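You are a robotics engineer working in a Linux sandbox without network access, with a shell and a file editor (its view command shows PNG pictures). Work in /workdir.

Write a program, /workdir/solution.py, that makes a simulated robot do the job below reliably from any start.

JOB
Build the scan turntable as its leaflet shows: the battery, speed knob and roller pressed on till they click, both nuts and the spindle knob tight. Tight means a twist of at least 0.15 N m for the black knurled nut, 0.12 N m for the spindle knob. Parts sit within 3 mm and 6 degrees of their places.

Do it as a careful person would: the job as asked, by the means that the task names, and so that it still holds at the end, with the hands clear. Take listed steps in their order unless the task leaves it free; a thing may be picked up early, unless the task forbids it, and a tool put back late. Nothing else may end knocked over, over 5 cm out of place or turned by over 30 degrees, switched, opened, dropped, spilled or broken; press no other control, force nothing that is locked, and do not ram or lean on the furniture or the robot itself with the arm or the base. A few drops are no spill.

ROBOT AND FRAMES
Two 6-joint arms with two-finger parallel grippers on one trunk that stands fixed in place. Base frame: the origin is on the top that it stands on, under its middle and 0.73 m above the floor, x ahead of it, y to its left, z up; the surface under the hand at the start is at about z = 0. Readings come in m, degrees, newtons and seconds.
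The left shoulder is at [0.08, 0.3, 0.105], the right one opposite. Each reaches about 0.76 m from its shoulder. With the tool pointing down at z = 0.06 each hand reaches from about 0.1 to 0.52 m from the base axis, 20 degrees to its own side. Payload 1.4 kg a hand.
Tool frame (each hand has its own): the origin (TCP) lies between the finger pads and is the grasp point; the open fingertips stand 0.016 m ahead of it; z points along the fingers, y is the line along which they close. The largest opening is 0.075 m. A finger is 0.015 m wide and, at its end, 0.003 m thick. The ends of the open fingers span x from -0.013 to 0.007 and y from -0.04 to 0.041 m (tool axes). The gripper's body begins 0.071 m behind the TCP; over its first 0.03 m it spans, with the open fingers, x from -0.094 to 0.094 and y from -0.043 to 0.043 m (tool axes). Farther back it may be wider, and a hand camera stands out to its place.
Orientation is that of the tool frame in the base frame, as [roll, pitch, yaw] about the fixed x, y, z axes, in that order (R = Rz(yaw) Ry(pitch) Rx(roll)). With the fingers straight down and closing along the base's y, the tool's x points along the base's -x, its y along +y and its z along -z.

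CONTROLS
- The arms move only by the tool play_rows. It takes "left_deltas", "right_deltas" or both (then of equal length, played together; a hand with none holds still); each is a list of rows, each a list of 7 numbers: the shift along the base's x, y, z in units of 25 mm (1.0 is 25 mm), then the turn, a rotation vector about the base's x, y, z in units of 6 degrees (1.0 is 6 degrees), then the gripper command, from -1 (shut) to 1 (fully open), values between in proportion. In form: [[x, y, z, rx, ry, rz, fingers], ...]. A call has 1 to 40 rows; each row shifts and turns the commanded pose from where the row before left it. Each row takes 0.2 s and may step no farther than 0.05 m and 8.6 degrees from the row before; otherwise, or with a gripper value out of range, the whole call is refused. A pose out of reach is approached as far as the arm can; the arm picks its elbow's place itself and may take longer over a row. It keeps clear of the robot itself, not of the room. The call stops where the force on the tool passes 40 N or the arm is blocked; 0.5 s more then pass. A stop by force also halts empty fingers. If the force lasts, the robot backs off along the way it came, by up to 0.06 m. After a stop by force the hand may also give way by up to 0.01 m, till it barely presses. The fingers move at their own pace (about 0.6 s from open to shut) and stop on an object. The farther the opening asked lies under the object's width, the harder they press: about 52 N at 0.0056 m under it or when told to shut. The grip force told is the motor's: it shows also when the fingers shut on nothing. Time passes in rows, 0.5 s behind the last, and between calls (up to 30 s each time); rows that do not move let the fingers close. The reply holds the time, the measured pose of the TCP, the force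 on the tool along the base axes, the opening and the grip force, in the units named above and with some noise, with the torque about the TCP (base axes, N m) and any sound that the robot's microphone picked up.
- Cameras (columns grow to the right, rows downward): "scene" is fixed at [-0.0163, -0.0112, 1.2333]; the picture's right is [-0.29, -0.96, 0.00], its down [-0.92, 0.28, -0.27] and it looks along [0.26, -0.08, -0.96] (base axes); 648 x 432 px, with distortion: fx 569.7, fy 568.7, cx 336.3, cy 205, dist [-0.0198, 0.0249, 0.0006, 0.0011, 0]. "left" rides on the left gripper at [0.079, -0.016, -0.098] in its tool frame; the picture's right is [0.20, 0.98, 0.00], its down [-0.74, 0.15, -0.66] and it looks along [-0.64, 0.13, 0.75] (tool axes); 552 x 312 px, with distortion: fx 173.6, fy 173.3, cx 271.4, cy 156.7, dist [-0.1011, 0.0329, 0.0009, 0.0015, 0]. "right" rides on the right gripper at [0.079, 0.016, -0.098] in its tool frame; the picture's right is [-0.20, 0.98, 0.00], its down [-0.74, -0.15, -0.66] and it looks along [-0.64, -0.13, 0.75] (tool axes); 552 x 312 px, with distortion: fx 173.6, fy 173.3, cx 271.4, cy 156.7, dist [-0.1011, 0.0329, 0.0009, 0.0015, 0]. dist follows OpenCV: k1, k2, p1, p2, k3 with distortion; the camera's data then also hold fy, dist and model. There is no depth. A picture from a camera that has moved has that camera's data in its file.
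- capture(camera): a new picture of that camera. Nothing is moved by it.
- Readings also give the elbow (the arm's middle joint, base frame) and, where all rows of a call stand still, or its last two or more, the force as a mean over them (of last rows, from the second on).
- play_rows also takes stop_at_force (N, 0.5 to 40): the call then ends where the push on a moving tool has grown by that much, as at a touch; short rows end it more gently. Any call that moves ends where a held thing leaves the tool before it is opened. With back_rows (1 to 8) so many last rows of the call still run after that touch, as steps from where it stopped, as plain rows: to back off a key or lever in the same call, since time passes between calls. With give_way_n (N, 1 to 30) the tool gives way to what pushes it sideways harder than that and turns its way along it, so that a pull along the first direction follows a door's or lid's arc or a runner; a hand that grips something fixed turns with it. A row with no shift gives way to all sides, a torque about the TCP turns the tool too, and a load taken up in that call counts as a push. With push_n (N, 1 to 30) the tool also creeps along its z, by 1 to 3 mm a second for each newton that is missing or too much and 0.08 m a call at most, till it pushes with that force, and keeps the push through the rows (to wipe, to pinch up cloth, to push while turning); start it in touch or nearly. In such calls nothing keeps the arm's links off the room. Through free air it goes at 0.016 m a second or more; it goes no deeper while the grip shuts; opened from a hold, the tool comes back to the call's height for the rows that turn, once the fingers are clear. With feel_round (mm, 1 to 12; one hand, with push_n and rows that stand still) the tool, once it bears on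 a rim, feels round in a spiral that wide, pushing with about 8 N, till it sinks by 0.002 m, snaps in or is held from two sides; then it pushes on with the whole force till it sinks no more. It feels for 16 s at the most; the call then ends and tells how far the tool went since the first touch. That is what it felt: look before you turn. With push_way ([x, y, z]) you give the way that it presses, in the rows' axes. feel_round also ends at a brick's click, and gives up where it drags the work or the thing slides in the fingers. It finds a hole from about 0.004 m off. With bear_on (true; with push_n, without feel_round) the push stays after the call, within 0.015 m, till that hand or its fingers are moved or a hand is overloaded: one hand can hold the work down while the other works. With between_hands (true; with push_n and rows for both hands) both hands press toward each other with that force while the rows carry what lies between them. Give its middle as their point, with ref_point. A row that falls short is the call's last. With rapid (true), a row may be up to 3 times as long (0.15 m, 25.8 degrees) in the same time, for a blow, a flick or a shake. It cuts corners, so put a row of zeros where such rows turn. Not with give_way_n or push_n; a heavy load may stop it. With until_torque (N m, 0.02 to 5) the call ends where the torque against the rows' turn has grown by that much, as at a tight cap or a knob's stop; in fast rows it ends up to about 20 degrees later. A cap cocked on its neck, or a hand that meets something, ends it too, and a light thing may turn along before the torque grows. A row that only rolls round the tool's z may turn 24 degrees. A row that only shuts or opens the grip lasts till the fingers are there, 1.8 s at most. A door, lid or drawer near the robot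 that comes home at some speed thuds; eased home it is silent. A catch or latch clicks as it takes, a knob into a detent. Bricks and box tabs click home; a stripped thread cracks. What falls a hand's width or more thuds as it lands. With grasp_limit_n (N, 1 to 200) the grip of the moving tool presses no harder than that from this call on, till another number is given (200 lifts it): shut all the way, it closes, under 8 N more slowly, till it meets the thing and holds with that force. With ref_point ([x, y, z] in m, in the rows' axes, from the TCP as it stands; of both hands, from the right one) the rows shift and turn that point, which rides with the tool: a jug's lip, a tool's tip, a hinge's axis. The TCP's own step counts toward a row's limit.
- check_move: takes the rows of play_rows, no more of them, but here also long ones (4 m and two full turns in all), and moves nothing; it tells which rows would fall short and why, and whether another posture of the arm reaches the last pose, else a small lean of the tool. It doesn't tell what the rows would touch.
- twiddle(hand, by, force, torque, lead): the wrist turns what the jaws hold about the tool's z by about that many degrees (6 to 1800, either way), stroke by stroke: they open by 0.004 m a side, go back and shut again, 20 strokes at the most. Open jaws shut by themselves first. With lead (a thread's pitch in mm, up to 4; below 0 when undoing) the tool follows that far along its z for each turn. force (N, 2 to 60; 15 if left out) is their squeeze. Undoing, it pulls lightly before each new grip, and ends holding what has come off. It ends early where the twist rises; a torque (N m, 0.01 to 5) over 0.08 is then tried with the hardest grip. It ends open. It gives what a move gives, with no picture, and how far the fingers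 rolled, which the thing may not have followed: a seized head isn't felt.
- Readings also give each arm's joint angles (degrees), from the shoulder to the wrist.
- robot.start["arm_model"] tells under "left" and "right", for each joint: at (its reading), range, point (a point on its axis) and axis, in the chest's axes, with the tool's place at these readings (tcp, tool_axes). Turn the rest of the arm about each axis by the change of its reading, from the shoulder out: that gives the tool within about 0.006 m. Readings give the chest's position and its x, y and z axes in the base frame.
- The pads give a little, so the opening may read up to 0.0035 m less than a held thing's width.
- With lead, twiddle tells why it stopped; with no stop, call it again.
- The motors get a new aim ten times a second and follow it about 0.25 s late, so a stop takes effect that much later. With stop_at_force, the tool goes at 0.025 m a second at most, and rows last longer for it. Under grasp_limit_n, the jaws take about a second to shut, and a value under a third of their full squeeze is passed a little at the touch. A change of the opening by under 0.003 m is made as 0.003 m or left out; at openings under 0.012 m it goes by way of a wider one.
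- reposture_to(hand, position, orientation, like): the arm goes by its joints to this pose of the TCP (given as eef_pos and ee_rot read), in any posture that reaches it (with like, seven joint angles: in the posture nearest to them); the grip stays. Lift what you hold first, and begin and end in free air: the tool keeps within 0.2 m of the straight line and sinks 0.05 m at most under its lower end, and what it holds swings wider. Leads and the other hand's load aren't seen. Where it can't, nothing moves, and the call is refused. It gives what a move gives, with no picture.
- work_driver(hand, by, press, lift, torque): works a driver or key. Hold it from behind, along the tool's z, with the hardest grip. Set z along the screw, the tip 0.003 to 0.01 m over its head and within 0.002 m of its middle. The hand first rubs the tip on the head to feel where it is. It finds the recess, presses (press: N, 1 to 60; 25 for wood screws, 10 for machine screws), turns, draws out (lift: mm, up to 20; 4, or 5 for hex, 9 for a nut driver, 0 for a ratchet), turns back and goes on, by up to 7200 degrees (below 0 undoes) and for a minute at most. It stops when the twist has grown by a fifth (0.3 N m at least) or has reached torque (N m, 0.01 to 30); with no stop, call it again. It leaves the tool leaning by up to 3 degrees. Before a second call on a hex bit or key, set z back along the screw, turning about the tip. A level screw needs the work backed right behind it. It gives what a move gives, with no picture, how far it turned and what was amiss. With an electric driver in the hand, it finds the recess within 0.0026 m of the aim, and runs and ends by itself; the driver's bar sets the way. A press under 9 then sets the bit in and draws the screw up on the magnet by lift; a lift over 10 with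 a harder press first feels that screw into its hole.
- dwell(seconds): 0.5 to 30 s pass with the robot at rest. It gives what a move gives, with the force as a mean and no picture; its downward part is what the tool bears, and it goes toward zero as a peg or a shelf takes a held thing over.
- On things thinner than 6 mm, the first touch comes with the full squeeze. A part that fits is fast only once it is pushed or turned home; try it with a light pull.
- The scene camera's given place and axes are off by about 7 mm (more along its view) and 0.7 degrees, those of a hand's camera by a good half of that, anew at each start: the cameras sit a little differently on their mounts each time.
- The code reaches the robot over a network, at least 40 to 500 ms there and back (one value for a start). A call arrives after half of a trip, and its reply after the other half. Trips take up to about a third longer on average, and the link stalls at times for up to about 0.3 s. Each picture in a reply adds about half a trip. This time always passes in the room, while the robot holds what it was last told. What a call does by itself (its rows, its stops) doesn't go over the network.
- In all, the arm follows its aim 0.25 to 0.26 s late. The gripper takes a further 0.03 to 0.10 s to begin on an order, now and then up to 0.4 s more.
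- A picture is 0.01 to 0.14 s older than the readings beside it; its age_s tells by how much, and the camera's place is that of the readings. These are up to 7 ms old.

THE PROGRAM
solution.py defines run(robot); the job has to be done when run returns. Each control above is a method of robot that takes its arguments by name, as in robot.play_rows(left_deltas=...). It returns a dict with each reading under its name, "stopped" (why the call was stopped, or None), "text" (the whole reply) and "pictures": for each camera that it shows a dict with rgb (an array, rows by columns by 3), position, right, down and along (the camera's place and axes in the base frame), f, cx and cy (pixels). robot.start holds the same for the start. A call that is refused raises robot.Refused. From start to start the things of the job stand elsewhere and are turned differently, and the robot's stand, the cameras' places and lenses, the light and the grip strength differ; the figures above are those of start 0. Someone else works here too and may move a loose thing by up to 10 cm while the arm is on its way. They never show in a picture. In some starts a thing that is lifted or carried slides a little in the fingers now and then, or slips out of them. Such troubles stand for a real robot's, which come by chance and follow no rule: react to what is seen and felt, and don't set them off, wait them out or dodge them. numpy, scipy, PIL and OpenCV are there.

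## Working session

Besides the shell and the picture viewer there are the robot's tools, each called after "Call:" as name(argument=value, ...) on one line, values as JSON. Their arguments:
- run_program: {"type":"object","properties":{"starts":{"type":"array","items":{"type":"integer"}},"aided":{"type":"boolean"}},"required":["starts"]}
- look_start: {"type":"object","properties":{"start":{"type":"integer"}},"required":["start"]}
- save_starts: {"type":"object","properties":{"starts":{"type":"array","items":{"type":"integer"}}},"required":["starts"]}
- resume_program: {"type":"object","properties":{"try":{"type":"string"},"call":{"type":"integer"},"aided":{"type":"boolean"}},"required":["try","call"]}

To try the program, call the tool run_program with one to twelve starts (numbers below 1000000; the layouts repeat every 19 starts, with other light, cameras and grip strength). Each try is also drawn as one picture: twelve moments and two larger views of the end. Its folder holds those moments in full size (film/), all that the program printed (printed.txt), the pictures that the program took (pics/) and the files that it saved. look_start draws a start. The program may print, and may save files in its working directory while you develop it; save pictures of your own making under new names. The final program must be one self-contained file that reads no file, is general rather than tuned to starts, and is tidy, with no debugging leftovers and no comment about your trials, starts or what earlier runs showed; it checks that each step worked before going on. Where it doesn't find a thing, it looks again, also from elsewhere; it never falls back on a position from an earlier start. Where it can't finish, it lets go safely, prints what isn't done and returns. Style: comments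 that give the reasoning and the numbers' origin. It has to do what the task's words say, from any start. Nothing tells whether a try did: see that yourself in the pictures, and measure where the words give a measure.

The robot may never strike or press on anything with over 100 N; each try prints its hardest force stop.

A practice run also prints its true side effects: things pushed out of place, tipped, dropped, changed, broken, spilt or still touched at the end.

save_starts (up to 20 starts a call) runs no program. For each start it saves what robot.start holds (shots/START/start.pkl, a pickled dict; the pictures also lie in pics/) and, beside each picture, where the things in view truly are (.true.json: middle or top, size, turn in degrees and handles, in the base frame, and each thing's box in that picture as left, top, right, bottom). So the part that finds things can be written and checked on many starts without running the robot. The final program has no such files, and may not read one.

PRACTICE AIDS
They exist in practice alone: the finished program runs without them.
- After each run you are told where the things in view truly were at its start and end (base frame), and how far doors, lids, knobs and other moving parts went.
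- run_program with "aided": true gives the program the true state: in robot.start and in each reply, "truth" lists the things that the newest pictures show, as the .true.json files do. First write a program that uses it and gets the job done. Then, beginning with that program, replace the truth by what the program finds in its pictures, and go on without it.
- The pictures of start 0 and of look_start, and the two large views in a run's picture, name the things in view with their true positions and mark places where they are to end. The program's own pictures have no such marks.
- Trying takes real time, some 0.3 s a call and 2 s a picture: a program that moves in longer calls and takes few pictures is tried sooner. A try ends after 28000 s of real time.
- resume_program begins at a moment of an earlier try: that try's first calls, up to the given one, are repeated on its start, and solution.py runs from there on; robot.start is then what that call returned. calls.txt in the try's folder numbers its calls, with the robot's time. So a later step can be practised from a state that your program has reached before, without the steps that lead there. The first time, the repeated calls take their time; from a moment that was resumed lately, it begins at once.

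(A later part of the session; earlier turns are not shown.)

```bash
cd /workdir/dev; cat src/e_kin.py
```

```text
# ---------------------------------------------------------------------------
# An arm's geometry.
# ---------------------------------------------------------------------------

JOINTS = [0, 1, 3, 4, 5, 6]  # The readings' third joint is a fixed dummy.
TOOL_DOWN = np.diag([-1.0, 1.0, -1.0])


class Linkage:
    """Joint angles to tool pose and back.  The arm swings about an upright axis, pitches about
    three parallel ones, and ends in two wrist axes that cross, so there is a closed form."""

    def __init__(self, model, chest):
        self.stand, self.zero = np.eye(4), np.radians(model['at'])[JOINTS]
        self.low, self.high = np.radians(model['range'])[JOINTS].T
        self.points = np.array(model['point'])[JOINTS] + chest
        self.axes = unit(np.array(model['axis'])[JOINTS])
        left, _, right = np.linalg.svd(np.array(model['tool_axes']).T)
        self.tool = pose(np.add(model['tcp'], chest), left @ right)
        # Restate it all for the posture in which the arm points ahead and the tool straight down.
        square = self.zero * [0, 1, 1, 1, 0, 0] + [0, 0, 0, 0, np.pi / 2, 0]
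        pointing = self.forward(square)[:3, 2]
        square[3] += np.arctan2(pointing[0], -pointing[2])
        self.tool, self.points, axes = self.frames(square)
        self.zero, self.axes = square, np.round(axes)
        self.points[:, 1] = self.points[0, 1]
        self.points[4] = self.points[5] = [*self.points[5, :2], self.points[4, 2]]

    def amended(self, offsets, stand, longer):
        """The same arm with offsets in its joints, standing elsewhere, and with its tool shifted."""
        out = copy.copy(self)
        out.zero, out.stand, out.tool = self.zero - offsets, stand, self.tool @ pose(longer)
        return out

    def frames(self, q):
        """The tool's pose, and a point on and the direction of each joint's axis."""
        spins = turn((q - self.zero)[..., None] * self.axes)
        t, points, axes = self.stand, [], []
        for i, (point, axis) in enumerate(zip(self.points, self.axes)):
            t = t @ pose(point - spins[..., i, :, :] @ point, spins[..., i, :, :])
            points.append(carry(t, point[None])[..., 0, :])
            axes.append(t[..., :3, :3] @ axis)
        return t @ self.tool, np.stack(points, -2), np.stack(axes, -2)

    def forward(self, q):
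        return self.frames(q)[0]

    def jacobian(self, q, point=None):
        """Step of the tool (about the TCP or a given point) for each joint's turn."""
        tool, points, axes = self.frames(q)
        point = tool[..., None, :3, 3] if point is None else point
        return np.swapaxes(np.concatenate([np.cross(axes, point - points), axes], -1), -1, -2)

    def inverse(self, tool):
        """Joint angles with the elbow up; not a number where the arm is too short."""
        motion = inverse(self.stand) @ tool @ inverse(self.tool)
        wrist = carry(motion, self.points[4:5])[..., 0, :] - self.points[0] * [1, 1, 0]
        swing = np.arctan2(wrist[..., 1], wrist[..., 0])
        rest = about(2, -swing) @ motion[..., :3, :3]  # = Ry(pitch) Rx(tip) Rz(roll)
        pitch = np.arctan2(rest[..., 0, 2], rest[..., 2, 2])
        tip = -np.arcsin(np.clip(rest[..., 1, 2], -1, 1))
        roll = np.arctan2(rest[..., 1, 0], rest[..., 1, 1])
        # In the arm's plane a point is x - iz, so that a pitch multiplies it by exp(i pitch).
        shoulder, elbow, fist, cross = (p[0] - 1j * p[2] for p in self.points[1:5])
        upper, fore = elbow - shoulder, fist - elbow
        goal = (self.points[0, 0] + length(wrist[..., :2]) - 1j * wrist[..., 2]
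                - (cross - fist) * np.exp(1j * pitch) - shoulder)
        cosine = (np.abs(goal) ** 2 - abs(upper) ** 2 - abs(fore) ** 2) / (2 * abs(upper) * abs(fore))
        bend = np.arccos(np.where(np.abs(cosine) < 1, cosine, np.nan)) - np.angle(fore / upper)
        with np.errstate(invalid='ignore'):
            lift = np.angle(goal / (upper + fore * np.exp(1j * bend)))
        turns = np.stack([swing, lift, bend, pitch - lift - bend, tip, roll], -1)
        return self.zero + turns * self.axes.sum(1)

    def room(self, q):
        """Angle to the nearest end of a joint's range."""
        return np.nan_to_num(np.minimum(q - self.low, self.high - q).min(-1), nan=-1)


# A finger's cross-sections in the tool frame, from its tip back, as measured in the hand camera's
# pictures (mm): z; far and near x; inner and outer y, counted from the gripping face.
FINGER = np.array([[16, -3.5, 6.8, 0, 2.7], [11, -8.6, 7.6, 0.1, 3.2], [-1, -19.3, 7.6, 0.3, 5.2],
                   [-14, -29.1, 8.4, 0.6, 7.2], [-35, -46.8, 9, 1.6, 15.4], [-55, -57, 8.8, 1.8, 23.6],
                   [-85, -62, 9, 2, 26]]) * MM


def finger_corners(side, opening):
    """Corners of the sections of the finger on the -y or +y side."""
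    return np.array([[[x, side * (opening / 2 + y), s[0]] for x in s[1:3] for y in s[3:5]] for s in FINGER])


class FingerOutline:
    """The dark fingers' outline as their own camera sees it; it can be fitted like a shape."""

    def __init__(self, opening):
        self.rows = []
        for side in -1, 1:
            corners = finger_corners(side, opening)
            line = np.vstack([corners[5::-1, 3], corners[:1, 2], corners[:5, 0]])
            self.rows += [line_edge(a, b, side, 2 * MM) for a, b in zip(line, line[1:])]

    def edges(self, eye):
        return np.vstack(self.rows)


def block(*ranges):
    """Corners of a box, from its ranges of x, y and z in mm."""
    return np.array(list(itertools.product(*ranges))) * MM


def hand_pieces(opening):
    """Convex pieces of the gripper, as points in the tool frame."""
    pieces = [block((-94, 14), (-48, 48), (-101, -66)), block((-80, -8), (-36, 36), (-200, -101))]
    for side in (-1, 1):
        corners = finger_corners(side, opening)
        pieces += [corners[i:i + 2].reshape(-1, 3) for i in range(len(corners) - 1)]
    return pieces


def finger_balls(opening):
    """Balls (x, y, z, radius in the tool frame) that fill the fingers, from the tips back."""
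    balls = []
    for z in np.array([14.7, 11, 7, 2, -3, -9, -15, -22, -30, -39, -49, -60, -74]) * MM:
        far, near, inner, outer = (np.interp(-z, -FINGER[:, 0], column) for column in FINGER.T[1:])
        radius = max(outer - inner, 2.6 * MM) / 2
        for x in np.linspace(far + radius, near - radius, 5):
            balls += [[x, side * (opening / 2 + inner + radius), z, radius] for side in (-1, 1)]
    return np.array(balls)


def body_balls(camera):
    """The same for the gripper's body, the wrist, and the camera on its stalk."""
    balls = [[x, y, -84, 19] for x in np.linspace(-76, -4, 5) for y in (-30, -10, 10, 30)]
    balls += [[-44, 0, z, 38] for z in (-125, -160)] + [[x, 0, -108, 13] for x in (25, 45)]
    return np.vstack([np.array(balls) * MM, [*(camera + np.array([4, 0, -5]) * MM), 21 * MM]])


class Terrain:
    """Heights of what stands on the table, for telling how far points are from all of it."""
    CELL = 2 * MM
    CORNER, CELLS = np.array([-0.2, -0.9]), np.array([550, 900])
    RANGES = np.array([0, 1, 2, 3, 4, 6, 8, 11, 14, 18, 23, 29, 36, 46])  # In cells.

    def __init__(self, pieces):
        """Each convex piece counts as solid from its highest point down."""
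        heights = np.zeros(self.CELLS, np.float32)
        for piece in sorted(pieces, key=lambda points: points[:, 2].max()):
            cv2.fillConvexPoly(heights, cv2.convexHull(self.cells(piece)[:, ::-1].copy()), float(piece[:, 2].max()))
        layers = [heights]
        for step in np.diff(self.RANGES):
            layers.append(cv2.dilate(layers[-1], cv2.getStructuringElement(cv2.MORPH_ELLIPSE, (2 * step + 1,) * 2)))
        self.highest = np.stack(layers, -1)  # The highest top within each range.
        self.beside = (np.r_[0, (self.RANGES[1:] + self.RANGES[:-1]) / 2] * self.CELL).astype(np.float32)

    def cells(self, points):
        return np.clip((points[..., :2] - self.CORNER) / self.CELL + 0.5, 0, self.CELLS - 1).astype(np.int32)

    def distance(self, points):
        """Distance of each point from the nearest thing or the table, up to 82 mm."""
        cells = self.cells(points)
        over = np.maximum(points[..., 2:].astype(np.float32) - self.highest[cells[..., 0], cells[..., 1]], 0)
        return np.minimum(np.sqrt((over * over + self.beside ** 2).min(-1)), self.beside[-1])
```

```bash
cd /workdir/dev; cat src/f_arm.py src/g_calib.py
```

```text
# ---------------------------------------------------------------------------
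# Driving an arm.
# ---------------------------------------------------------------------------

WIDEST = 0.075
# Friction keeps each joint this far behind its command (measured by reversing small steps).
SLACK = np.radians([0.35, 0.6, 0.45, 0.55, 0.55, 0.4])


class Arm:
    """Joint angles are those that the motors read.  `motors` turns them into the poses in which the
    robot reads and is commanded, `link` into true poses, as calibration has found them."""

    def __init__(self, robot, side):
        self.robot, self.side = robot, side
        self.link = self.motors = Linkage(robot.start['arm_model'][side], np.array(robot.start['chest position']))
        self.read(robot.start)
        self.mount = self.told_mount = inverse(self.tool) @ View(robot.start['pictures'][side]).told
        self.aim = self.joints   # The command, which the rows only ever shift.
        self.goal = self.joints  # What the joints should read by now.
        self.lag = np.zeros(6)   # The way in which each joint last moved.
        self.bias = np.zeros(6)  # What it takes beyond the slack to bring the joints to their goal.
        self.span = WIDEST       # The opening that is asked for.

    def read(self, reply):
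        value = lambda name: np.array(reply[f'{self.side}_{name}'], float)
        self.joints = np.radians(value('joint angles'))[JOINTS]
        self.sharpen(pose(value('eef_pos'), Rotation.from_euler('xyz', value('ee_rot'), degrees=True).as_matrix()))
        self.force, self.torque = value('wrist_force'), value('ft_torque')
        self.opening, self.squeeze = float(value('opening')), float(value('grip_force'))
        self.reply = reply

    def sharpen(self, told):
        """The joint angles are rounded more coarsely than the tool's pose."""
        finer = self.motors.inverse(told)
        if np.all(np.abs(finer - self.joints) < 2 * DEG):
            self.joints = finer

    @property
    def tool(self):
        return self.link.forward(self.joints)

    def reaches(self, joints, margin=3 * DEG):
        return self.link.room(joints) > margin

    def drive(self, aims, pace=1.0, **options):
        """Commands these motor angles in turn.  `pace` is the share of the longest row that is used."""
        course = [self.aim]
        for aim in aims:
            ends = self.motors.forward(np.linspace(course[-1], aim, 9))
            steps = gap(ends[1:], ends[:-1])
            count = 8 * max(length(steps[:, :3]).max() / 0.046, length(steps[:, 3:]).max() / (8.2 * DEG)) / pace
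            course += list(np.linspace(course[-1], aim, max(1, int(np.ceil(count))) + 1)[1:])
        poses = self.motors.forward(np.array(course))
        steps = gap(poses[1:], poses[:-1]) / np.repeat([0.025, 6 * DEG], 3)
        rows = np.c_[steps, np.full(len(steps), 2 * self.span / WIDEST - 1)].tolist()
        for first in range(0, len(rows), 40):
            self.read(self.robot.play_rows(**{f'{self.side}_deltas': rows[first:first + 40]}, **options))
            if self.reply['stopped'] or 'out of reach' in self.reply['text']:
                # The robot then takes its command back to where the arm stands.
                self.aim = self.goal = self.joints
                self.lag = np.zeros(6)
                return False
        self.aim = course[-1]
        return True

    def follow(self, path, pace=1.0, **options):
        """Moves through these joint angles, commanding each joint ahead by its slack."""
        aims = []
        for goal in np.atleast_2d(path):
            self.lag = np.where(np.abs(goal - self.goal) > 0.06 * DEG, np.sign(goal - self.goal), self.lag)
            self.goal = goal
            aims.append(goal + self.bias + SLACK * self.lag)
        return self.drive(aims, pace, **options)

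    def look(self):
        """A picture from the hand, with the fingers masked."""
        view = View(self.robot.capture(camera=self.side)['pictures'][self.side])
        self.sharpen(view.told @ inverse(self.told_mount))
        view.arm, view.joints, view.pose = self, self.joints, self.tool @ self.mount
        for piece in hand_pieces(self.opening):
            view.blank(carry(self.tool, piece), 3)
        return view

    def balls(self, joints, opening, load=None):
        """Middles and radii of balls that fill the hand, what it holds, and the arm's links."""
        tool, points, _ = self.link.frames(joints)
        hand = [finger_balls(opening), body_balls(self.mount[:3, 3])]
        hand = np.vstack(hand + ([] if load is None else [np.c_[load, np.zeros(len(load))]]))
        shares = [(1, 0.7)] + [(2, share) for share in np.linspace(0, 1, 6)] + [(3, 1)]
        links = np.stack([points[..., i, :] * (1 - s) + points[..., i + 1, :] * s for i, s in shares], -2)
        return np.concatenate([carry(tool, hand[:, :3]), links], -2), np.r_[hand[:, 3], [0.04] * len(shares)]

    def clearances(self, terrain, joints, opening, load=None):
        """How far each ball is from the terrain, for each of a stack of postures."""
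        middles, radii = self.balls(joints, opening, load)
        return terrain.distance(middles) - radii

    def lifted(self, joints, height):
        """The posture with the TCP straight above at this height; the tool leans outward if it has to."""
        tool = self.link.forward(joints)
        if tool[2, 3] >= height:
            return joints
        outward = -self.link.frames(joints)[2][1]
        tools = pose([*tool[:2, 3], height], turn(np.radians(np.arange(0, 76, 3))[:, None] * outward) @ tool[:3, :3])
        options = self.link.inverse(tools)
        options = options[self.reaches(options, 1 * DEG)]
        return options[0] if len(options) else joints

    def route(self, terrain, goal, opening, load=None, margin=0.02):
        """Joint angles of a clear way to a goal: straight, or else up, across and down, as low as will do.
        Near its ends a way may be as tight as they are.  Gives the way and how much room it lacks."""
        best = None
        for height in -1, 0.06, 0.1, 0.14, 0.18, 0.22, 0.27:
            sides = []
            for end in self.goal, goal:
                low = self.link.forward(end)[2, 3]
                sides.append([end] + [self.lifted(end, z) for z in np.arange(height, low + 0.005, -0.03)[::-1]])
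            way = np.array(sides[0] + sides[1][::-1])
            fine = np.vstack([np.linspace(a, b, 2 + int(np.abs(b - a).max() / (1.5 * DEG))) for a, b in zip(way, way[1:])])
            clear = self.clearances(terrain, fine, opening, load)
            points = self.link.forward(fine)[:, :3, 3]
            needed = np.min([clear[i] - 2 * MM + 0.3 * length(points - points[i])[:, None] for i in (0, -1)], 0)
            lack = (np.minimum(needed, margin) - clear).max()
            if best is None or lack < best[1] - MM:
                best = way[1:], lack
            if lack <= 0:
                break
        return best

    def vantages(self, terrain, target, distances, margin, slants=(20,), opening=WIDEST):
        """Clear postures in which the camera sees a point from these distances, `slants` degrees off
        the tool's z (at 39 the fingers are in the way).  Gives them and the cameras' poses."""
        grid = np.meshgrid(np.arange(0, 360, 15), np.arange(-20, 61, 10), (-20, 0, 20), slants, distances)
        yaw, tilt, bank, slant, distance = (axis.ravel() for axis in grid)
        rotation = about(2, yaw * DEG) @ about(1, -tilt * DEG) @ about(0, bank * DEG) @ TOOL_DOWN
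        sight = distance[:, None] * np.c_[-np.sin(slant * DEG), 0 * slant, np.cos(slant * DEG)] + self.mount[:3, 3]
        joints = self.link.inverse(pose(target - (rotation @ sight[..., None])[..., 0], rotation))
        joints = joints[self.reaches(joints, 6 * DEG)]
        if len(joints):
            joints = joints[self.clearances(terrain, joints, opening).min(1) > margin]
        return joints, self.link.forward(joints) @ self.mount if len(joints) else np.zeros((0, 4, 4))

    def line(self, tool, step=3 * MM):
        """Joint angles along a straight way of the tool from its last goal; None if it is out of reach."""
        start = self.link.forward(self.goal)
        way = gap(tool, start)
        count = 1 + int(max(length(way[:3]), 0.1 * length(way[3:])) / step)
        path = self.link.inverse(nudged(start, np.linspace(0, 1, count + 1)[1:, None] * way))
        return path if np.all(self.reaches(path, 0.5 * DEG)) else None

    def trim(self, step):
        """Turns the joints by a small step from where they stand, in free air."""
        self.bias = np.clip(self.bias + self.goal - self.joints, -2.5 * DEG, 2.5 * DEG)
        self.goal = self.joints
        return self.follow(self.joints + np.where(np.abs(step) > 0.06 * DEG, step, 0))

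    def settle(self, tool, point, within=0.4 * MM):
        """Brings a point of the tool (given in its frame) to where it is at this pose of the tool.
        The big joints stick and slip by mm, so small errors are left to the wrist."""
        weights = 1 / np.r_[0.2 * MM, 0.2 * MM, 1 * MM, [1 * DEG] * 3]
        for _ in range(7):
            here = self.tool @ pose(point)
            miss = gap(tool @ pose(point), here)
            if length(miss[:2]) < within and abs(miss[2]) < within + MM and length(miss[3:]) < 1.5 * DEG:
                return True
            rates = weights[:, None] * self.link.jacobian(self.joints, here[:3, 3])
            step = np.linalg.solve(rates, weights * miss)
            if length(miss[:2]) < 2 * MM and abs(miss[2]) < within + MM and length(miss[3:]) < 1 * DEG:
                step = np.r_[0, 0, 0, np.linalg.lstsq(rates[:, 3:], weights * miss, rcond=None)[0]]
            if not self.trim(step):
                break
        return False

    def set_fingers(self, span, **options):
        self.span = float(np.clip(span, 0, WIDEST))
        return self.drive([self.aim], **options)


# ---------------------------------------------------------------------------
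# Calibration.  The readings are off by fixed joint offsets of some degrees, and the cameras by
# their mounts.  Pictures of the fingers, and of the base from different postures, tell both.
# ---------------------------------------------------------------------------

# Expected sizes of an arm's errors: joint offsets (6), the TCP's shift at the start (3), the lean
# of the arm's stand (2), the tool's shift on the wrist (3), the camera's shift and turn (6).
ARM_ERRORS = np.r_[np.radians([0.7, 0.7, 0.8, 3.5, 3, 3]), np.array([4, 4, 8]) * MM, [0.5 * DEG] * 2,
                   np.array([1, 1, 3]) * MM, [4 * MM] * 3, [0.4 * DEG] * 3]
# What such a calibration leaves over (play and sag), as a step of the camera.
CAMERA_SCATTER = spread(0.5 * MM, 0.15 * DEG)
FINGER_SCATTER = spread(0.3 * MM, 0.4 * DEG)


class Calibration:
    """Unknowns: the errors of each arm, then x, y and yaw of the base, counted from a first guess.
    A sighting is of the base from some joint angles, or (with no angles) of the arm's own fingers."""

    def __init__(self, arms, base):
        self.arms, self.guess = list(arms), base
        self.scales = np.r_[np.tile(ARM_ERRORS, len(self.arms)), 0.01, 0.01, 2 * DEG]
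        self.values, self.info = np.zeros(len(self.scales)), np.eye(len(self.scales))
        self.sightings = []

    def amended(self, arm, values):
        """The arm's true linkage and camera mount."""
        errors = (values * self.scales)[..., self.arms.index(arm) * len(ARM_ERRORS):]
        offsets, shift, lean, longer, mount, _ = np.split(errors, [6, 9, 11, 14, 20], -1)
        # The offsets turn the tool by degrees, yet where it starts it is only mm off.
        stand = pose(shift - offsets @ arm.motors.jacobian(arm.motors.zero)[:3].T, turn(lean @ np.eye(2, 3)))
        return arm.motors.amended(offsets, stand, longer), nudged(arm.told_mount, mount)

    def base(self, values=None):
        x, y, yaw = np.moveaxis((self.values if values is None else values)[..., -3:] * self.scales[-3:], -1, 0)
        return standing(self.guess[0, 3] + x, self.guess[1, 3] + y, yaw_of(self.guess) + yaw)

    def expected(self, arm, joints):
        """What is sighted, in the camera's frame; how each unknown moves it there; and its scatter."""
        values = self.values + 1e-4 * np.eye(len(self.values) + 1, len(self.values), -1)
        link, mount = self.amended(arm, values)
        seen = inverse(mount) if joints is None else inverse(link.forward(joints) @ mount) @ self.base(values)
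        far = lever(seen[0, :3, 3])
        return seen[0], gap(seen[1:], seen[0]).T / 1e-4, FINGER_SCATTER if joints is None else far @ CAMERA_SCATTER @ far.T

    def gain(self, arm, joints):
        """How much a picture of the base from this posture would add to what is known."""
        _, rates, scatter = self.expected(arm, joints)
        return np.linalg.slogdet(self.info + rates.T @ np.linalg.solve(3 * scatter, rates))[1]

    def sight(self, view, shape, joints):
        """Fits a shape where this view should show it, working in the camera's frame."""
        view = copy.copy(view)
        view.pose, view.blind = np.eye(4), view.blind * (joints is not None)
        seen, rates, scatter = self.expected(view.arm, joints)
        return search_fit(view, shape, seen, rates @ np.linalg.solve(self.info, rates.T) + 4 * scatter)

    def add(self, arm, joints, fit):
        self.sightings.append((arm, joints, fit.pose, np.linalg.inv(fit.info + np.eye(6))))
        for _ in range(5):
            self.info, pull = np.eye(len(self.values)), -self.values
            for arm, joints, measured, doubt in self.sightings:
                seen, rates, scatter = self.expected(arm, joints)
                miss, weight = gap(measured, seen), np.linalg.inv(doubt + scatter)
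                weight /= 1 + min(miss @ weight @ miss / 25, 20)  # One that disagrees with the rest counts less.
                self.info, pull = self.info + rates.T @ weight @ rates, pull + rates.T @ weight @ miss
            self.values = self.values + np.linalg.solve(self.info, pull)
        for arm in self.arms:
            arm.link, arm.mount = self.amended(arm, self.values)

    def learn(self, view):
        """Takes in what a hand's picture shows of the fingers and the base; tells if it shows the base."""
        # A right fit has 0.7 to 0.95 of its marks on edges, a wrong one under 0.5.
        for shape, joints in (FingerOutline(view.arm.opening), None), (BASE, view.joints):
            fit = self.sight(view, shape, joints)
            if fit.match > 0.6:
                self.add(view.arm, joints, fit)
        return fit.match > 0.6
```

```bash
cd /workdir/dev; for f in build.py rec.py mock.py aid.py xl.py x2.py lib.py vw.py t15.py t17.py dims.py; do echo "#### $f"; cat $f; done
```

```text
#### build.py
"""build.py [extra files...] [ck file] -> ../solution.py ; 'final' alone builds without the recorder"""
import sys,glob,base64,zlib,re
src=''.join(open(f).read() for f in sorted(glob.glob('/workdir/dev/src/*.py')))
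if sys.argv[1:]!=['final']:
    ck=[f for f in sys.argv[1:] if f.endswith('.pkl')]
    src+=''.join('\n\n'+open('/workdir/dev/'+f).read() for f in sys.argv[1:] if f.endswith('.py'))+open('/workdir/dev/rec.py').read()
    src+=''.join(a+'\n' for a in sys.argv[1:] if '=' in a)
    src+='STATE=%r\nBASECALL=%d\n'%((base64.b64encode(zlib.compress(open(ck[0],'rb').read())),int(re.findall(r'ck_(\d+)',ck[0])[0])) if ck else (None,0))
compile(src,'solution.py','exec'); open('/workdir/solution.py','w').write(src); print(len(src.splitlines()),'lines')
#### rec.py


# ===== DEV ONLY =====
import pickle, time, traceback, base64, zlib
np.set_printoptions(precision=2,suppress=True,linewidth=200)
class Recorder:
    def __init__(s,robot): s._r=robot; s.start=robot.start; s.Refused=robot.Refused; s.log=[]; s.truth=robot.start.get('truth'); s.notes=[]; s.t=0
    def __getattr__(s,name):
        f=getattr(s._r,name)
        def call(**kw):
            t0=time.time()
            try: r=f(**kw)
            except s.Refused as e: s.log.append((name,kw,('refused',str(e)),0)); raise
            q=dict(r); q['pictures']={k:{a:b for a,b in v.items() if a!='rgb'} for k,v in (r.get('pictures') or {}).items()}
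            s.log.append((name,kw,q,time.time()-t0)); s.truth=r.get('truth') or s.truth; s.t=r.get('time_s',s.t)
            return r
        return call
    def dump(s): pickle.dump(dict(start=s.start,log=s.log,notes=s.notes),open('rec.pkl','wb'))
REC=None
def note(tag,**kw): REC.notes.append(dict(tag=tag,call=len(REC.log),**kw))
def say(*a): print('[%d %.0f]'%(len(REC.log),REC.t),*a)
_run=run
def run(robot):
    global REC
    REC=Recorder(robot); t0=time.time()
    try: _run(REC)
    except Exception: print(traceback.format_exc()[-1500:])
    finally: REC.dump(); print('wall %.0f calls %d sim %.0f'%(time.time()-t0,len(REC.log),REC.t))
import io
def _named(): return {id(v):k for k,v in globals().items() if isinstance(v,type) and v.__module__==Recorder.__module__ or isinstance(v,Shape) or type(v).__name__=='Step'}
def checkpoint(obj):
    names=_named()
    class P(pickle.Pickler):
        def persistent_id(s,o): return 'REC' if o is REC else names.get(id(o))
    f=io.BytesIO(); P(f,4).dump(obj); open('ck_%d.pkl'%(len(REC.log)+BASECALL),'wb').write(f.getvalue()); print('ck',len(REC.log)+BASECALL)
def restore():
    class U(pickle.Unpickler):
        def persistent_load(s,k): return globals()[k]
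    return U(io.BytesIO(zlib.decompress(base64.b64decode(STATE)))).load()
#### mock.py
"""kinematic stand-in, to catch crashes before a real run"""
import sys,pickle,json,numpy as np
sys.path.insert(0,'/workdir'); import importlib; S=importlib.import_module('solution')
class Mock:
    Refused=ValueError
    def __init__(s,st):
        s.start=pickle.load(open(f'/workdir/shots/{st}/start.pkl','rb')); s.truth=json.load(open(f'/workdir/shots/{st}/pics/000_scene.true.json'))['things']; s.r=dict(s.start); s.start['truth']=s.truth
        s.k={d:S.Arm(s,d) for d in('left','right')}; s.T={d:a.tool for d,a in s.k.items()}
    def play_rows(s,**kw):
        for d in s.T:
            for row in kw.get(d+'_deltas',[]):
                st=np.array(row[:6])*np.repeat([.025,6*S.DEG],3); assert S.length(st[:3])<=.05 and S.length(st[3:])<=8.6*S.DEG,row
                s.T[d]=S.nudged(s.T[d],st); s.r[d+'_opening']=(row[6]+1)/2*.075
            T=s.T[d]; s.r[d+'_eef_pos']=T[:3,3]; s.r[d+'_ee_rot']=S.Rotation.from_matrix(T[:3,:3]).as_euler('xyz',degrees=True); s.r[d+'_joint angles']=np.insert(np.degrees(s.k[d].motors.inverse(T)),2,0)
        return dict(s.r,pictures={})
    def capture(s,camera):
        p=dict(s.start['pictures'][camera])
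        if camera!='scene':
            C=s.T[camera]@s.k[camera].told_mount; p.update(position=C[:3,3],right=C[:3,0],down=C[:3,1],along=C[:3,2])
        return dict(pictures={camera:p},truth=s.truth)
if __name__=='__main__':
    import os; os.chdir('/tmp'); S.run(Mock(int(sys.argv[1])))
#### aid.py
def truth_pieces(truth,skip=()):
    out=[]
    for t in truth:
        if t['name'] in skip or t['name']=='turntable base': continue
        a,b,h=np.array(t['size'])*1000
        out.append(carry(standing(*t['centre'][:2],np.radians(t['yaw'])),block((-a/2,a/2),(-b/2,b/2),(0,t['foot_top_z'][1]*1000))))
    return out
def fixed_pieces(by):
    by=by*1000; out=[block((535+5*i,540+5*i),ys,(0,min(270,15+9*i))) for i in range(36) for ys in((by-230,by+230),(by+450,900))]+[block((700,900),(-900,900),(0,600)),block((-30,30),(-30,30),(0,1200)),block((-70,70),(-70,70),(0,30))]
    return out+[block((15,105),(y-45,y+45),(0,120)) for y in(-300,300)]
def parked(arm,swing=70):
    return np.radians([-swing,-10,75,80,90,0])
def go(arm,terrain,q,load=None,margin=0.02,pace=1.0):
    way,lack=arm.route(terrain,q,arm.span,load,margin)
    if lack>0.002: say('route lacks',round(lack*1000))
    if not arm.follow(way,pace): say('STOP',arm.reply['stopped'])
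def aided_start(robot,sides=('left','right'),n=8):
    arms={s:Arm(robot,s) for s in('left','right')}
    for a in arms.values(): a.follow([a.lifted(a.joints,0.22),parked(a)])
    robot.capture(camera='scene'); truth=robot.truth
    b=[t for t in truth if t['name']=='turntable base'][0]
    cal=Calibration(arms.values(),standing(*b['centre'][:2],np.radians(b['yaw'])))
    for s in sides:
        a=arms[s]; terrain=Terrain(fixed_pieces(b['centre'][1])+truth_pieces(truth)+Thing(BASE,cal.base()).pieces+[block((0,600),(-700,700),(0,55))])
        rng=np.random.default_rng(0)
        for i in range(n):
            Q,C=a.vantages(terrain,cal.base()[:3,3]+[0,0,0.02],(0.18,0.23,0.29) if i>1 else (0.25,0.29,0.33),0.03 if i<2 else 0.015)
            el=np.arcsin(unit(C[:,:3,3]-cal.base()[:3,3])[:,2]); Q=Q[el>30*DEG]; Q=Q[rng.permutation(len(Q))[:60]]
            q=max(Q,key=lambda q:cal.gain(a,q)); go(a,terrain,q); v=a.look(); seen=cal.expected(a,v.joints)[0]; ok=cal.learn(v)
            e=gap(v.pose@cal.sightings[-1][2],v.pose@seen); note('cal',ok=ok,e=e,q=q)
            if not ok or i==n-1: say(s,i,ok,e[:3]*1000,np.degrees(e[3:]))
        go(a,terrain,parked(a)); k=list(arms).index(s)
        x=(cal.values*cal.scales)[20*k:20*k+20]; say(a.side,'off',np.degrees(x[:6]),'sh',x[6:9]*1e3,np.degrees(x[9:11]),'ext',x[11:14]*1e3,'mnt',x[14:17]*1e3,np.degrees(x[17:]))
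    say('base',cal.base()[:2,3]*1000,np.degrees(yaw_of(cal.base())),b['centre'],b['yaw'])
    note('calibrated',values=cal.values,info=cal.info,guess=cal.guess,truth=truth)
    return arms,cal,truth
def tool_at(p,yaw,tilt): return pose(p,about(2,np.radians(yaw))@about(1,-np.radians(tilt))@TOOL_DOWN)
#### xl.py
TIP=np.array([1.7,0,16])*MM
TNAME={'speed controller':CONTROLLER,'battery pack':BATTERY,'can motor':MOTOR,'speed knob':SPEED_KNOB,'drive roller':ROLLER,'idler wheel':IDLER,'drum wheel':DRUM,'ball post':POST,'motor bridge':BRIDGE,'black knurled nut':NUT,'scan platter':PLATTER,'spindle knob':SPINDLE_KNOB,'marker peg':PEG}
# kind, xy, seat z, entry z, how
STEPS=[(CONTROLLER,PINS,10,17,'drop'),(BATTERY,FRAME,10,16,'click'),(MOTOR,MOTOR_RING,10,22,'drop'),(SPEED_KNOB,PINS,30,40,'click'),(ROLLER,MOTOR_RING,39,48,'click'),(IDLER,AXLE,40,58,'drop'),(DRUM,SPINDLE,40,95,'drop')]+[(POST,at,10,22,'drop') for at in POST_RINGS]+[(BRIDGE,MOTOR_RING,55,74,'drop')]+[(NUT,at,65,74,'screw') for at in STUDS]+[(PLATTER,SPINDLE,62,95,'drop'),(SPINDLE_KNOB,SPINDLE,84,95,'screw')]+[(PEG,at,68,77,'drop') for at in thirds(48,52)]
def grasp_pose(kind,yaw,tilt):
    R=about(2,yaw*DEG)@about(1,-tilt*DEG)@TOOL_DOWN
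    return pose(kind.tip*UP-R@TIP,R)
YAWS=np.arange(0,360,15); TILTS=np.array([-10,0,6,12,18,24,30,36])
class X:
    def __init__(s,robot,sides=('left','right')):
        s.robot=robot; s.arms,s.cal,truth=aided_start(robot,sides); s.sides=sides; s.mounted=[]; s.loose=[]; s.base=Thing(BASE,s.cal.base()); s.extra=[]
        s.merge(robot.start['truth']); s.merge(truth)
    def merge(s,truth):
        for t in truth or []:
            k=TNAME.get(t['name'])
            if k and t['foot_top_z'][0]<0.004 and not any(length(o.pose[:2,3]-t['centre'][:2])<0.015 for o in s.loose): s.loose.append(Thing(k,standing(*t['centre'][:2],np.radians(t['yaw']))))
    def terrain(s): return Terrain(fixed_pieces(s.base.pose[1,3])+s.extra+[p for t in [s.base]+s.mounted+s.loose for p in t.pieces])
    def costs(s,arm,terrain,kind,place,rise,spare):
        out=np.full((len(TILTS),len(YAWS)),np.inf)
        G=grasp_pose(kind,*np.meshgrid(YAWS,TILTS)); T=place@G; q=arm.link.inverse(T); q2=arm.link.inverse(raised(T,rise))
        room=np.minimum(arm.link.room(q),arm.link.room(q2)); ok=room>3*DEG
        if ok.any():
            c=arm.clearances(terrain,q[ok],min(WIDEST,max(kind.grips.values())+spare)); tips=c[:,:40].min(1); rest=c[:,40:].min(1)
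            out[ok]=np.where((tips>0.0005)&(rest>0.003),np.exp(-tips/0.003)+3*np.exp(-rest/0.006)+2*np.exp(-room[ok]/(8*DEG))+((np.meshgrid(YAWS,TILTS)[1][ok]-12)/20)**2,np.inf)
        return out
    def plan(s,kind,seat,rise,tilts=None):
        terrain=s.terrain(); best=(np.inf,)
        for arm in [s.arms[d] for d in s.sides]:
            D=s.costs(arm,terrain,kind,seat,rise,0.008)
            if tilts is not None: D[~np.isin(TILTS,tilts)]=np.inf
            for part in s.loose:
                if part.shape is not kind: continue
                P=s.costs(arm,terrain,kind,part.pose,kind.height-kind.tip+0.012,0.016)
                for g in kind.grips:
                    for k in range(0,360,kind.period):
                        c=P[:,g//15]+D[:,(g+k)%360//15]
                        if c.min()<best[0]: best=(c.min(),arm,part,g,k,TILTS[c.argmin()])
        return best
    def goto(s,arm,tool,load=None):
        for a in s.arms.values():
            if a is not arm and length(a.goal-parked(a))>0.1: go(a,s.terrain(),parked(a))
        go(arm,s.terrain(),arm.link.inverse(tool),load,0.015)
    def near(s,part): return [t for t in [s.base]+s.mounted+s.loose if t is not part and length(t.pose[:3,3]-part.pose[:3,3])<t.shape.radius+0.12]
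    def pick(s,arm,part,g,tilt):
        kind=part.shape; G=grasp_pose(kind,g,tilt); rise=kind.height-kind.tip+0.012; arm.span=min(WIDEST,kind.grips[g]+0.018)
        s.goto(arm,raised(part.pose@G,rise)); p0=part.pose
        yawd=0 if kind.period==15 else 2*DEG
        v=arm.look(); f=search_fit(v,kind,part.pose,spread([4*MM,4*MM,0.8*MM],[.3*DEG,.3*DEG,yawd+1e-5]),s.near(part)); part.pose=standing(*f.pose[:2,3],yaw_of(f.pose))
        say(' hover fit %.2f'%f.match,gap(f.pose,p0)[:3]*1e3); note('view',kind=kind.name,what='hover',cam=v.pose,tool=arm.tool,w=arm.opening,pose=f.pose,truth=p0)
        arm.follow(arm.line(raised(part.pose@G,0.003),8*MM),0.3); n=len(REC.log); ok=arm.settle(part.pose@G,TIP,0.7*MM); n=len(REC.log)-n
        v=arm.look(); f=Fit(v,kind,part.pose,spread([2*MM,2*MM,0.6*MM],[.3*DEG,.3*DEG,yawd/2+1e-5]),s.near(part)); say(' settle',ok,n,'low fit %.2f'%f.match,gap(f.pose,part.pose)[:3]*1e3)
        note('view',kind=kind.name,what='low',cam=v.pose,tool=arm.tool,w=arm.opening,pose=f.pose,truth=p0)
        part.pose=f.pose; arm.set_fingers(0); H=inverse(arm.tool)@part.pose; s.loose.remove(part)
        say(' grip',arm.opening,arm.squeeze,'H',(inverse(H)@pose(TIP))[:3,3]*1e3)
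        arm.follow(arm.line(raised(arm.link.forward(arm.goal),0.015),8*MM),0.3)
        H[1,3]=0
        return H
    def inhand(s,arm,v,kind,H,sd=1.0):
        P=arm.tool@H; ax=np.kron(np.eye(2),arm.tool[:3,:3]); D=ax@spread(np.array([1.2,.6,.6])*MM*sd,np.array([.7,1.5,.7])*DEG*sd)@ax.T
        f=Fit(v,kind,P,D); H2=inverse(arm.tool)@f.pose; e=gap(H2,H)
        note('view',kind=kind.name,what='held',cam=v.pose,tool=arm.tool,w=arm.opening,pose=f.pose,guess=P)
        return H2,f,e
    def local_base(s,v,held):
        L=lever(s.base.pose[:3,3]-v.eye); D=L@spread(1.5*MM,.4*DEG)@L.T
        f=Fit(v,BASE,s.base.pose,D,s.mounted+held); note('view',kind='base',what='base',cam=v.pose,tool=v.arm.tool,w=v.arm.opening,pose=f.pose,others=[(t.shape.name,t.pose) for t in s.mounted+held]); return f
    def align(s,arm,kind,H,rel,z,off=(0,0)):
        v=arm.look(); H2,f,e=s.inhand(arm,v,kind,H); fb=s.local_base(v,[Thing(kind,f.pose)])
        want=raised(shifted(fb.pose@rel,np.r_[off,0]*MM),z)
        if kind.period==15: want=pose(want[:3,3],about(2,yaw_of(f.pose)))
        tool=want@inverse(H2); miss=gap(want,f.pose); n=len(REC.log); arm.follow(arm.line(tool,8*MM),0.3); ok=arm.settle(tool,H2[:3,3])
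        say(' held %.2f'%f.match,e[:3]*1e3,np.degrees(e[3:]),'base %.2f %d'%(fb.match,fb.count),gap(fb.pose@rel,s.base.pose@rel)[:3]*1e3,'miss',miss[:3]*1e3,'settle',ok,len(REC.log)-n)
        return H2,tool,fb.pose
    def sound(s,arm): return ' '.join(l for l in arm.reply['text'].split('\n') if not l.startswith(('left','right','chest','time_s')) or 'reach' in l)
    def descend(s,arm,H,tool,B,rel,depths,show=True):
        out=[]
        for d in depths:
            ok=arm.follow(arm.line(raised(tool,-d*MM)),0.2); p=(inverse(B)@arm.tool@H)[:3,3]-np.r_[rel[:2,3],0]
            out.append('%.0f:(%.1f %.1f %.1f) %.0f%s'%(d,*(p*1e3),arm.force[2],s.sound(arm)))
            if not ok: break
        if show: say(' | '.join(out))
        return p[2]
    def tell(s,kind):
        s.robot.capture(camera='scene'); b=[t for t in s.robot.truth if t['name']=='turntable base']
        for t in s.robot.truth:
            if TNAME.get(t['name']) is kind and t['foot_top_z'][0]>0.004: say(' TRUE',t['name'],(inverse(standing(*b[0]['centre'][:2],np.radians(b[0]['yaw'])))@np.r_[t['centre'],1])[:2]*1e3,t['foot_top_z'],t['yaw']-b[0]['yaw'],t['tilt'],'base',b[0]['centre'],b[0]['yaw'])
    def bring(s,i,tilts=None):
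        kind,xy,z0,z1,how=STEPS[i]; rel=standing(xy[0]*MM,xy[1]*MM,0,z0*MM); rise=(z1-z0+8)*MM
        best=s.plan(kind,s.base.pose@rel,rise,tilts)
        if best[0]==np.inf: say('no plan',kind.name); return None
        c,arm,part,g,k,tilt=best; say(kind.name,arm.side,'cost %.1f'%c,g,k,tilt); rel=rel@standing(0,0,k*DEG)
        H=s.pick(arm,part,g,tilt); s.goto(arm,raised(s.base.pose@rel,rise)@inverse(H),carry(H,kind.hull))
        H2,tool,B=s.align(arm,kind,H,rel,(z1-z0+4)*MM)
        return arm,kind,H,rel
    def release(s,arm,kind,H,rel):
        here=arm.tool; arm.follow(arm.joints); arm.set_fingers(arm.opening+0.012); s.mounted.append(Thing(kind,s.base.pose@rel))
        way=arm.line(raised(here,0.01),8*MM)
        if way is not None: arm.follow(way,0.3)
        v=arm.look(); note('view',kind=kind.name,what='mounted',cam=v.pose,tool=arm.tool,w=arm.opening,pose=s.base.pose@rel)
        go(arm,s.terrain(),parked(arm)); s.tell(kind)
    def step(s,i):
        r=s.bring(i)
        if r is None: return
        arm,kind,H,rel=r; _,xy,z0,z1,how=STEPS[i]; checkpoint((s,r))
        H2,tool,B=s.align(arm,kind,H,rel,(z1-z0+3)*MM); full=z1-z0+3
        depths=[2,4,6,8]+list(np.arange(11,full+3,4 if full<30 else 7))+[full+4]+([full+d for d in(8,12,16,20,25,30)] if how=='click' else [full+7])
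        z=s.descend(arm,H2,tool,B,rel,depths); arm.look()
        s.release(arm,kind,H2,rel); checkpoint(s)
#### x2.py
def run(robot):
    s=restore() if STATE else X(robot)
    if not STATE: checkpoint(s)
    for i in TODO: s.step(i)
#### lib.py
import os; os.environ['OMP_NUM_THREADS']='1'; os.environ['OPENBLAS_NUM_THREADS']='1'
import glob as _g, pickle, json, time, sys
for _f in sorted(_g.glob('/workdir/dev/src/*.py')): exec(compile(open(_f).read(),_f,'exec'))
from vw import load,mont,gam,zoom
np.set_printoptions(precision=2,suppress=True,linewidth=200)
def overlay(v,items,sc=3,pad=10,others=(),flip=True):
    im=cv2.resize(gam(v.rgb.astype(np.uint8)),None,fx=sc,fy=sc,interpolation=cv2.INTER_CUBIC); U=[]
    for (sh,pl),col in zip(items,itertools.cycle([(255,0,0),(0,255,255),(255,255,0)])):
        uv=v.edge_marks(sh,pl,others)[1]; U.append(uv)
        for u in uv: cv2.circle(im,tuple(((u+.5)*sc-.5).round().astype(int)),1,col,-1)
    uv=np.vstack(U)
    if len(uv) and pad is not None:
        lo=np.maximum((uv.min(0)-pad)*sc,0).astype(int); hi=((uv.max(0)+pad)*sc).astype(int); im=im[lo[1]:hi[1],lo[0]:hi[0]]
    return im[::-1,::-1] if flip else im
def rec(run):
    d=sorted(_g.glob(f'/workdir/runs/{run}*/rec.pkl'))[0]; R=pickle.load(open(d,'rb')); R['dir']=os.path.dirname(d); return R
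def pic_of(R,call):
    """picture of the given call (1-based)"""
    name,kw,r,_=R['log'][call-1]; cam=kw['camera']; p=dict(r['pictures'][cam]); p['rgb']=cv2.imread(R['dir']+'/pics/%03d_%s.png'%(call+1,cam))[:,:,::-1]; return p
#### vw.py
import pickle,cv2,numpy as np,glob,json,sys
def load(run):
    return pickle.load(open(glob.glob(f'/workdir/runs/{run}*/log.pkl')[0],'rb'))
def mont(ims,cols,fn='/workdir/v/a.png',labels=None):
    h=max(i.shape[0] for i in ims); w=max(i.shape[1] for i in ims)
    rows=(len(ims)+cols-1)//cols
    W=np.zeros((rows*h,cols*w,3),np.uint8)
    for i,im in enumerate(ims):
        im=np.ascontiguousarray(im).copy()
        cv2.putText(im,str(labels[i] if labels is not None else i),(3,14),0,0.5,(255,255,0),1,cv2.LINE_AA)
        W[i//cols*h:i//cols*h+im.shape[0],i%cols*w:i%cols*w+im.shape[1]]=im
    cv2.imwrite(fn,W[:,:,::-1])
def gam(im,g=0.7): return (255*(im/255.)**g).astype(np.uint8)
def proj(c,P):
    d=np.asarray(P,float)-c['position']; z=d@c['along']; x=d@c['right']/z; y=d@c['down']/z
    r2=x*x+y*y; k=c['dist']; g=1+k[0]*r2+k[1]*r2*r2
    return np.stack([(x*g+2*k[2]*x*y+k[3]*(r2+2*x*x))*c['f']+c['cx'],(y*g+k[2]*(r2+2*y*y)+2*k[3]*x*y)*c['fy']+c['cy']],-1)
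def virt(c,T,half,n=270):
    z=np.array(T)-c['position']; D=np.linalg.norm(z); z=z/D
    x=np.cross(z,[0,0,1.]); x/=np.linalg.norm(x); y=np.cross(z,x)
    g=(np.arange(n)-(n-1)/2)/n*2*half
    P=np.array(T)+g[None,:,None]*x+g[:,None,None]*y
    uv=proj(c,P).astype('f4')
    return cv2.remap(c['rgb'],uv[...,0],uv[...,1],cv2.INTER_CUBIC)
def zoom(im,x0,y0,x1,y1,sc=4,g=0.5,step=20):
    o=cv2.resize(gam(im,g)[y0:y1,x0:x1],None,fx=sc,fy=sc,interpolation=cv2.INTER_CUBIC)
    for x in range(-(-x0//step)*step,x1,step):
        for y in range(-(-y0//step)*step,y1,step):
            cv2.circle(o,(int((x-x0+.5)*sc),int((y-y0+.5)*sc)),1,(255,0,0),-1)
        cv2.putText(o,str(x),(int((x-x0)*sc)-12,o.shape[0]-4),0,0.4,(255,255,0),1)
    for y in range(-(-y0//step)*step,y1,step): cv2.putText(o,str(y),(0,int((y-y0)*sc)+6),0,0.4,(255,255,0),1)
    return o
#### t15.py
from t9 import *
R=rec(sys.argv[1]); rb=FR(0); rb.start=R['start']; A={s:Arm(rb,s) for s in('left','right')}; T={s:a.tool for s,a in A.items()}
for i,(name,kw,r,dt) in enumerate(R['log'][:int(sys.argv[3])]):
    if name!='play_rows': continue
    for s,a in A.items():
        if s+'_deltas' not in kw: continue
        for row in kw[s+'_deltas']: T[s]=nudged(T[s],np.array(row[:6])*np.repeat([.025,6*DEG],3))
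        q0=a.joints; a.read(r); q=a.motors.inverse(T[s])
        if i+1>=int(sys.argv[2]): print(i+1,s[0],len(kw[s+'_deltas']),'cmd-q',np.degrees(q-a.joints),'moved',np.degrees(a.joints-q0),'p',(a.tool[:3,3]*1e3).round(1),'F',a.force,r['stopped'] or '','REACH' if 'reach' in r['text'] else '')
#### t17.py
from dims import *
from t9 import FR,fake_look
C=Cylinder
P={
'speed controller':(lambda b:Shape([Box((b['a'],b['b']),0,b['h'],'blue'),C(b['r1'],b['h'],b['h1'],'metal',at=(b['x'],b['y'])),C(b['r2'],b['h1'],b['h2'],'metal',at=(b['x'],b['y']))]),dict(a=46,b=36,h=16,r1=5.5,h1=20,r2=3,h2=31,x=0,y=0)),
'battery pack':(lambda b:Shape([Box((b['a'],b['b']),0,b['h'],'green')]),dict(a=52,b=30,h=20)),
'can motor':(lambda b:Shape([C(b['r'],0,b['h'],'metal'),C(b['r2'],b['h'],b['h2'],'metal')],rings=[(0,0,b['r'],b['b0'],0),(0,0,b['r'],b['b1'],0)]),dict(r=13,h=28,r2=2,h2=39,b0=10,b1=20)),
'speed knob':(lambda b:Shape([C(b['r'],0,b['h'],'white')]),dict(r=10,h=15)),
'drive roller':(lambda b:Shape([C(b['r'],0,b['h'],'orange')]),dict(r=8,h=13)),
'idler wheel':(lambda b:Shape([C(b['r'],0,b['h'],'black')],rings=[(0,0,b['r1'],b['h'],-1),(0,0,b['r2'],b['h'],1)]),dict(r=22,h=12,r1=17,r2=4)),
'drum wheel':(lambda b:Shape([C(b['r'],0,b['h'],'white'),C(b['r1'],b['h'],b['h1'],'white')],rings=[(0,0,b['r2'],b['h1'],1)]),dict(r=28,h=12,r1=16,h1=22,r2=5)),
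'ball post':(lambda b:Shape([C(b['r'],0,b['h'],'dark'),Ball(b['rb'],b['zb'],'metal')]),dict(r=9,h=46,rb=6,zb=46)),
'motor bridge':(lambda b:Shape([Box((b['a'],b['b']),0,b['h'],'red')],rings=[(0,s*b['y'],b['r'],b['h'],1) for s in(-1,1)]),dict(a=26,b=110,h=10,y=43,r=3.5)),
'black knurled nut':(lambda b:Shape([C(b['r'],0,b['h'],'black')],rings=[(0,0,b['r2'],b['h'],1)]),dict(r=11,h=16,r2=3)),
'scan platter':(lambda b:Shape([C(b['r'],0,b['h'],'grey'),C(b['r1'],b['h'],b['h1'],'grey')]+[C(b['rb'],b['h'],b['hb'],'grey',at=at) for at in thirds(b['d'])],rings=[(0,0,b['r2'],b['h1'],1)]+[(*at,b['ri'],b['hb'],1) for at in thirds(b['d'])]),dict(r=64,h=6,r1=14,h1=22,rb=7,hb=14,d=48,r2=5,ri=4)),
'spindle knob':(lambda b:Shape([C(b['r'],0,b['h'],'metal')]),dict(r=16,h=16)),
'marker peg':(lambda b:Shape([C(b['r0'],0,b['h0'],'blue'),C(b['r'],b['h0'],b['h'],'blue'),Ball(b['rb'],b['zb'],'white')]),dict(r0=3.5,h0=9,r=6.5,h=30,rb=8,zb=37)),
}
rb=FR(17); arms={s:Arm(rb,s) for s in('left','right')}
for k,(d,m) in pickle.load(open('cal17.pkl','rb')).items(): arms[k].link=copy.copy(arms[k].motors); arms[k].link.__dict__.update(d); arms[k].mount=m
L=load('006_start17')+load('007_start17'); ims=[]; ALL={}
for name,(make,S0) in P.items():
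    items=[]
    for l in L:
        if l['tag']!=name: continue
        v=fake_look(arms,l); T=[t for ll in L for t in ll['truth'] or [] if t['name']==name]
        if 'c' in l: T=[t for t in T if length(np.array(t['centre'])-l['c'])<0.01] or [dict(centre=l['c'],yaw=0)]
        if not T: print('no truth',name); continue
        t=min(T,key=lambda t:length(v.project(np.array(t['centre']))-v.centre))
        g=standing(*t['centre'][:2],np.radians(t['yaw'])); D=spread([3*MM]*2+[.7*MM],[.3*DEG]*2+[1*DEG])
        if name=='spindle knob': D[:2,:2]*=9
        f=search_fit(v,make(S0),g,D)
        if f.count>20: items.append(dict(view=v,pose=f.pose,guess=g,doubt=D))
    print(name,len(items),end=' '); s=bundle(items,make,S0,list(S0),iters=6)
    print('      err',[tuple((gap(i['pose'],i['guess'])[:3]*1e3).round(1).tolist()) for i in items])
    ALL[name]=[(i['view'].rgb,i['view'].pose,i['pose']) for i in items]
    for i in sorted(items,key=lambda i:length(i['view'].eye-i['pose'][:3,3]))[:2]:
        o=overlay(i['view'],[(make(s),i['pose'])],sc=6,pad=5); k=250/max(o.shape[:2]); ims.append(cv2.resize(o,None,fx=k,fy=k,interpolation=cv2.INTER_AREA))
mont(ims,7)
#### dims.py
"""bundle fit of shape sizes: views with free relative pose (with prior)"""
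from lib import *
def all_rows(shape,eye): return np.vstack(shape.marks+[e for s in shape.solids for e in s.edges(eye,shape.pitch)])
def bundle(items,make,sizes,free,iters=4,sig=2.0,verbose=True):
    # items: list of dict(view,pose,guess,doubt,others)
    sizes=dict(sizes); s0=dict(sizes)
    for it in range(iters):
        sh=make(sizes); shs=[make({**sizes,k:sizes[k]+1e-3}) for k in free]
        H=np.eye(len(free))/sig**2; g=np.array([(s0[k]-sizes[k])/sig**2 for k in free]); ms=[]
        for I in items:
            v=I['view']; f=Fit(v,sh,I['guess'],I['doubt'],I.get('others',()),reaches=(3,2,2),start=I['pose']); I['pose']=f.pose; I['fit']=f
            if f.count<10: continue
            pl=f.pose; eye=carry(inverse(pl),v.eye[None])[0]; rows=all_rows(sh,eye)
            D=[]
            for s in shs:
                r2=all_rows(s,eye); D.append((r2[:,:3]-rows[:,:3])/1e-3 if r2.shape==rows.shape else rows[:,:3]*0)
            D=np.array(D)@pl[:3,:3].T
            P=carry(pl,rows[:,:3]); px=v.project(P); ok=v.shows(px)&~sh.hides(rows[:,:3],eye)
            for o in I.get('others',()):
                b=inverse(o.pose); ok&=~o.shape.hides(carry(b,P),carry(b,v.eye[None])[0])
            P,px,rows,D=P[ok],px[ok],rows[ok],D[:,ok]
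            al=unit(v.project(P+1e-4*rows[:,3:6]@pl[:3,:3].T)-px); n=al[:,::-1]*[-1,1]
            off,cl=v.nearest_edges(px,n,rows[:,6],2); R=v.pixel_rates(P,n)
            A=np.c_[R,np.cross(P-pl[:3,3],R)]; B=np.einsum('knj,nj->nk',D,R)
            w=cl*np.where(rows[:,6]==0,.6,1)/(0.35**2*2)/(1+(off/0.5)**2)
            pr=np.linalg.inv(I['doubt']); AA=A.T@(w[:,None]*A)+pr; AB=A.T@(w[:,None]*B); ga=A.T@(w*off)-pr@gap(pl,I['guess'])
            H+=B.T@(w[:,None]*B)-AB.T@np.linalg.solve(AA,AB); g+=B.T@(w*off)-AB.T@np.linalg.solve(AA,ga); ms.append(f.match)
        d=np.linalg.solve(H,g)
        for k,x in zip(free,d): sizes[k]+=float(np.clip(1.3*x,-1.5,1.5))
    if verbose: print('match %.2f'%np.mean(ms),' '.join('%s=%.2f(%.2f)'%(k,sizes[k],s) for k,s in zip(free,np.sqrt(np.diag(np.linalg.inv(H))))))
    return sizes
def handview(l):
    v=View(l['pic']); tool=pose(l['p'],l['R'])
    for piece in hand_pieces(l['w']): v.blank(carry(tool,piece),3)
    return v
```

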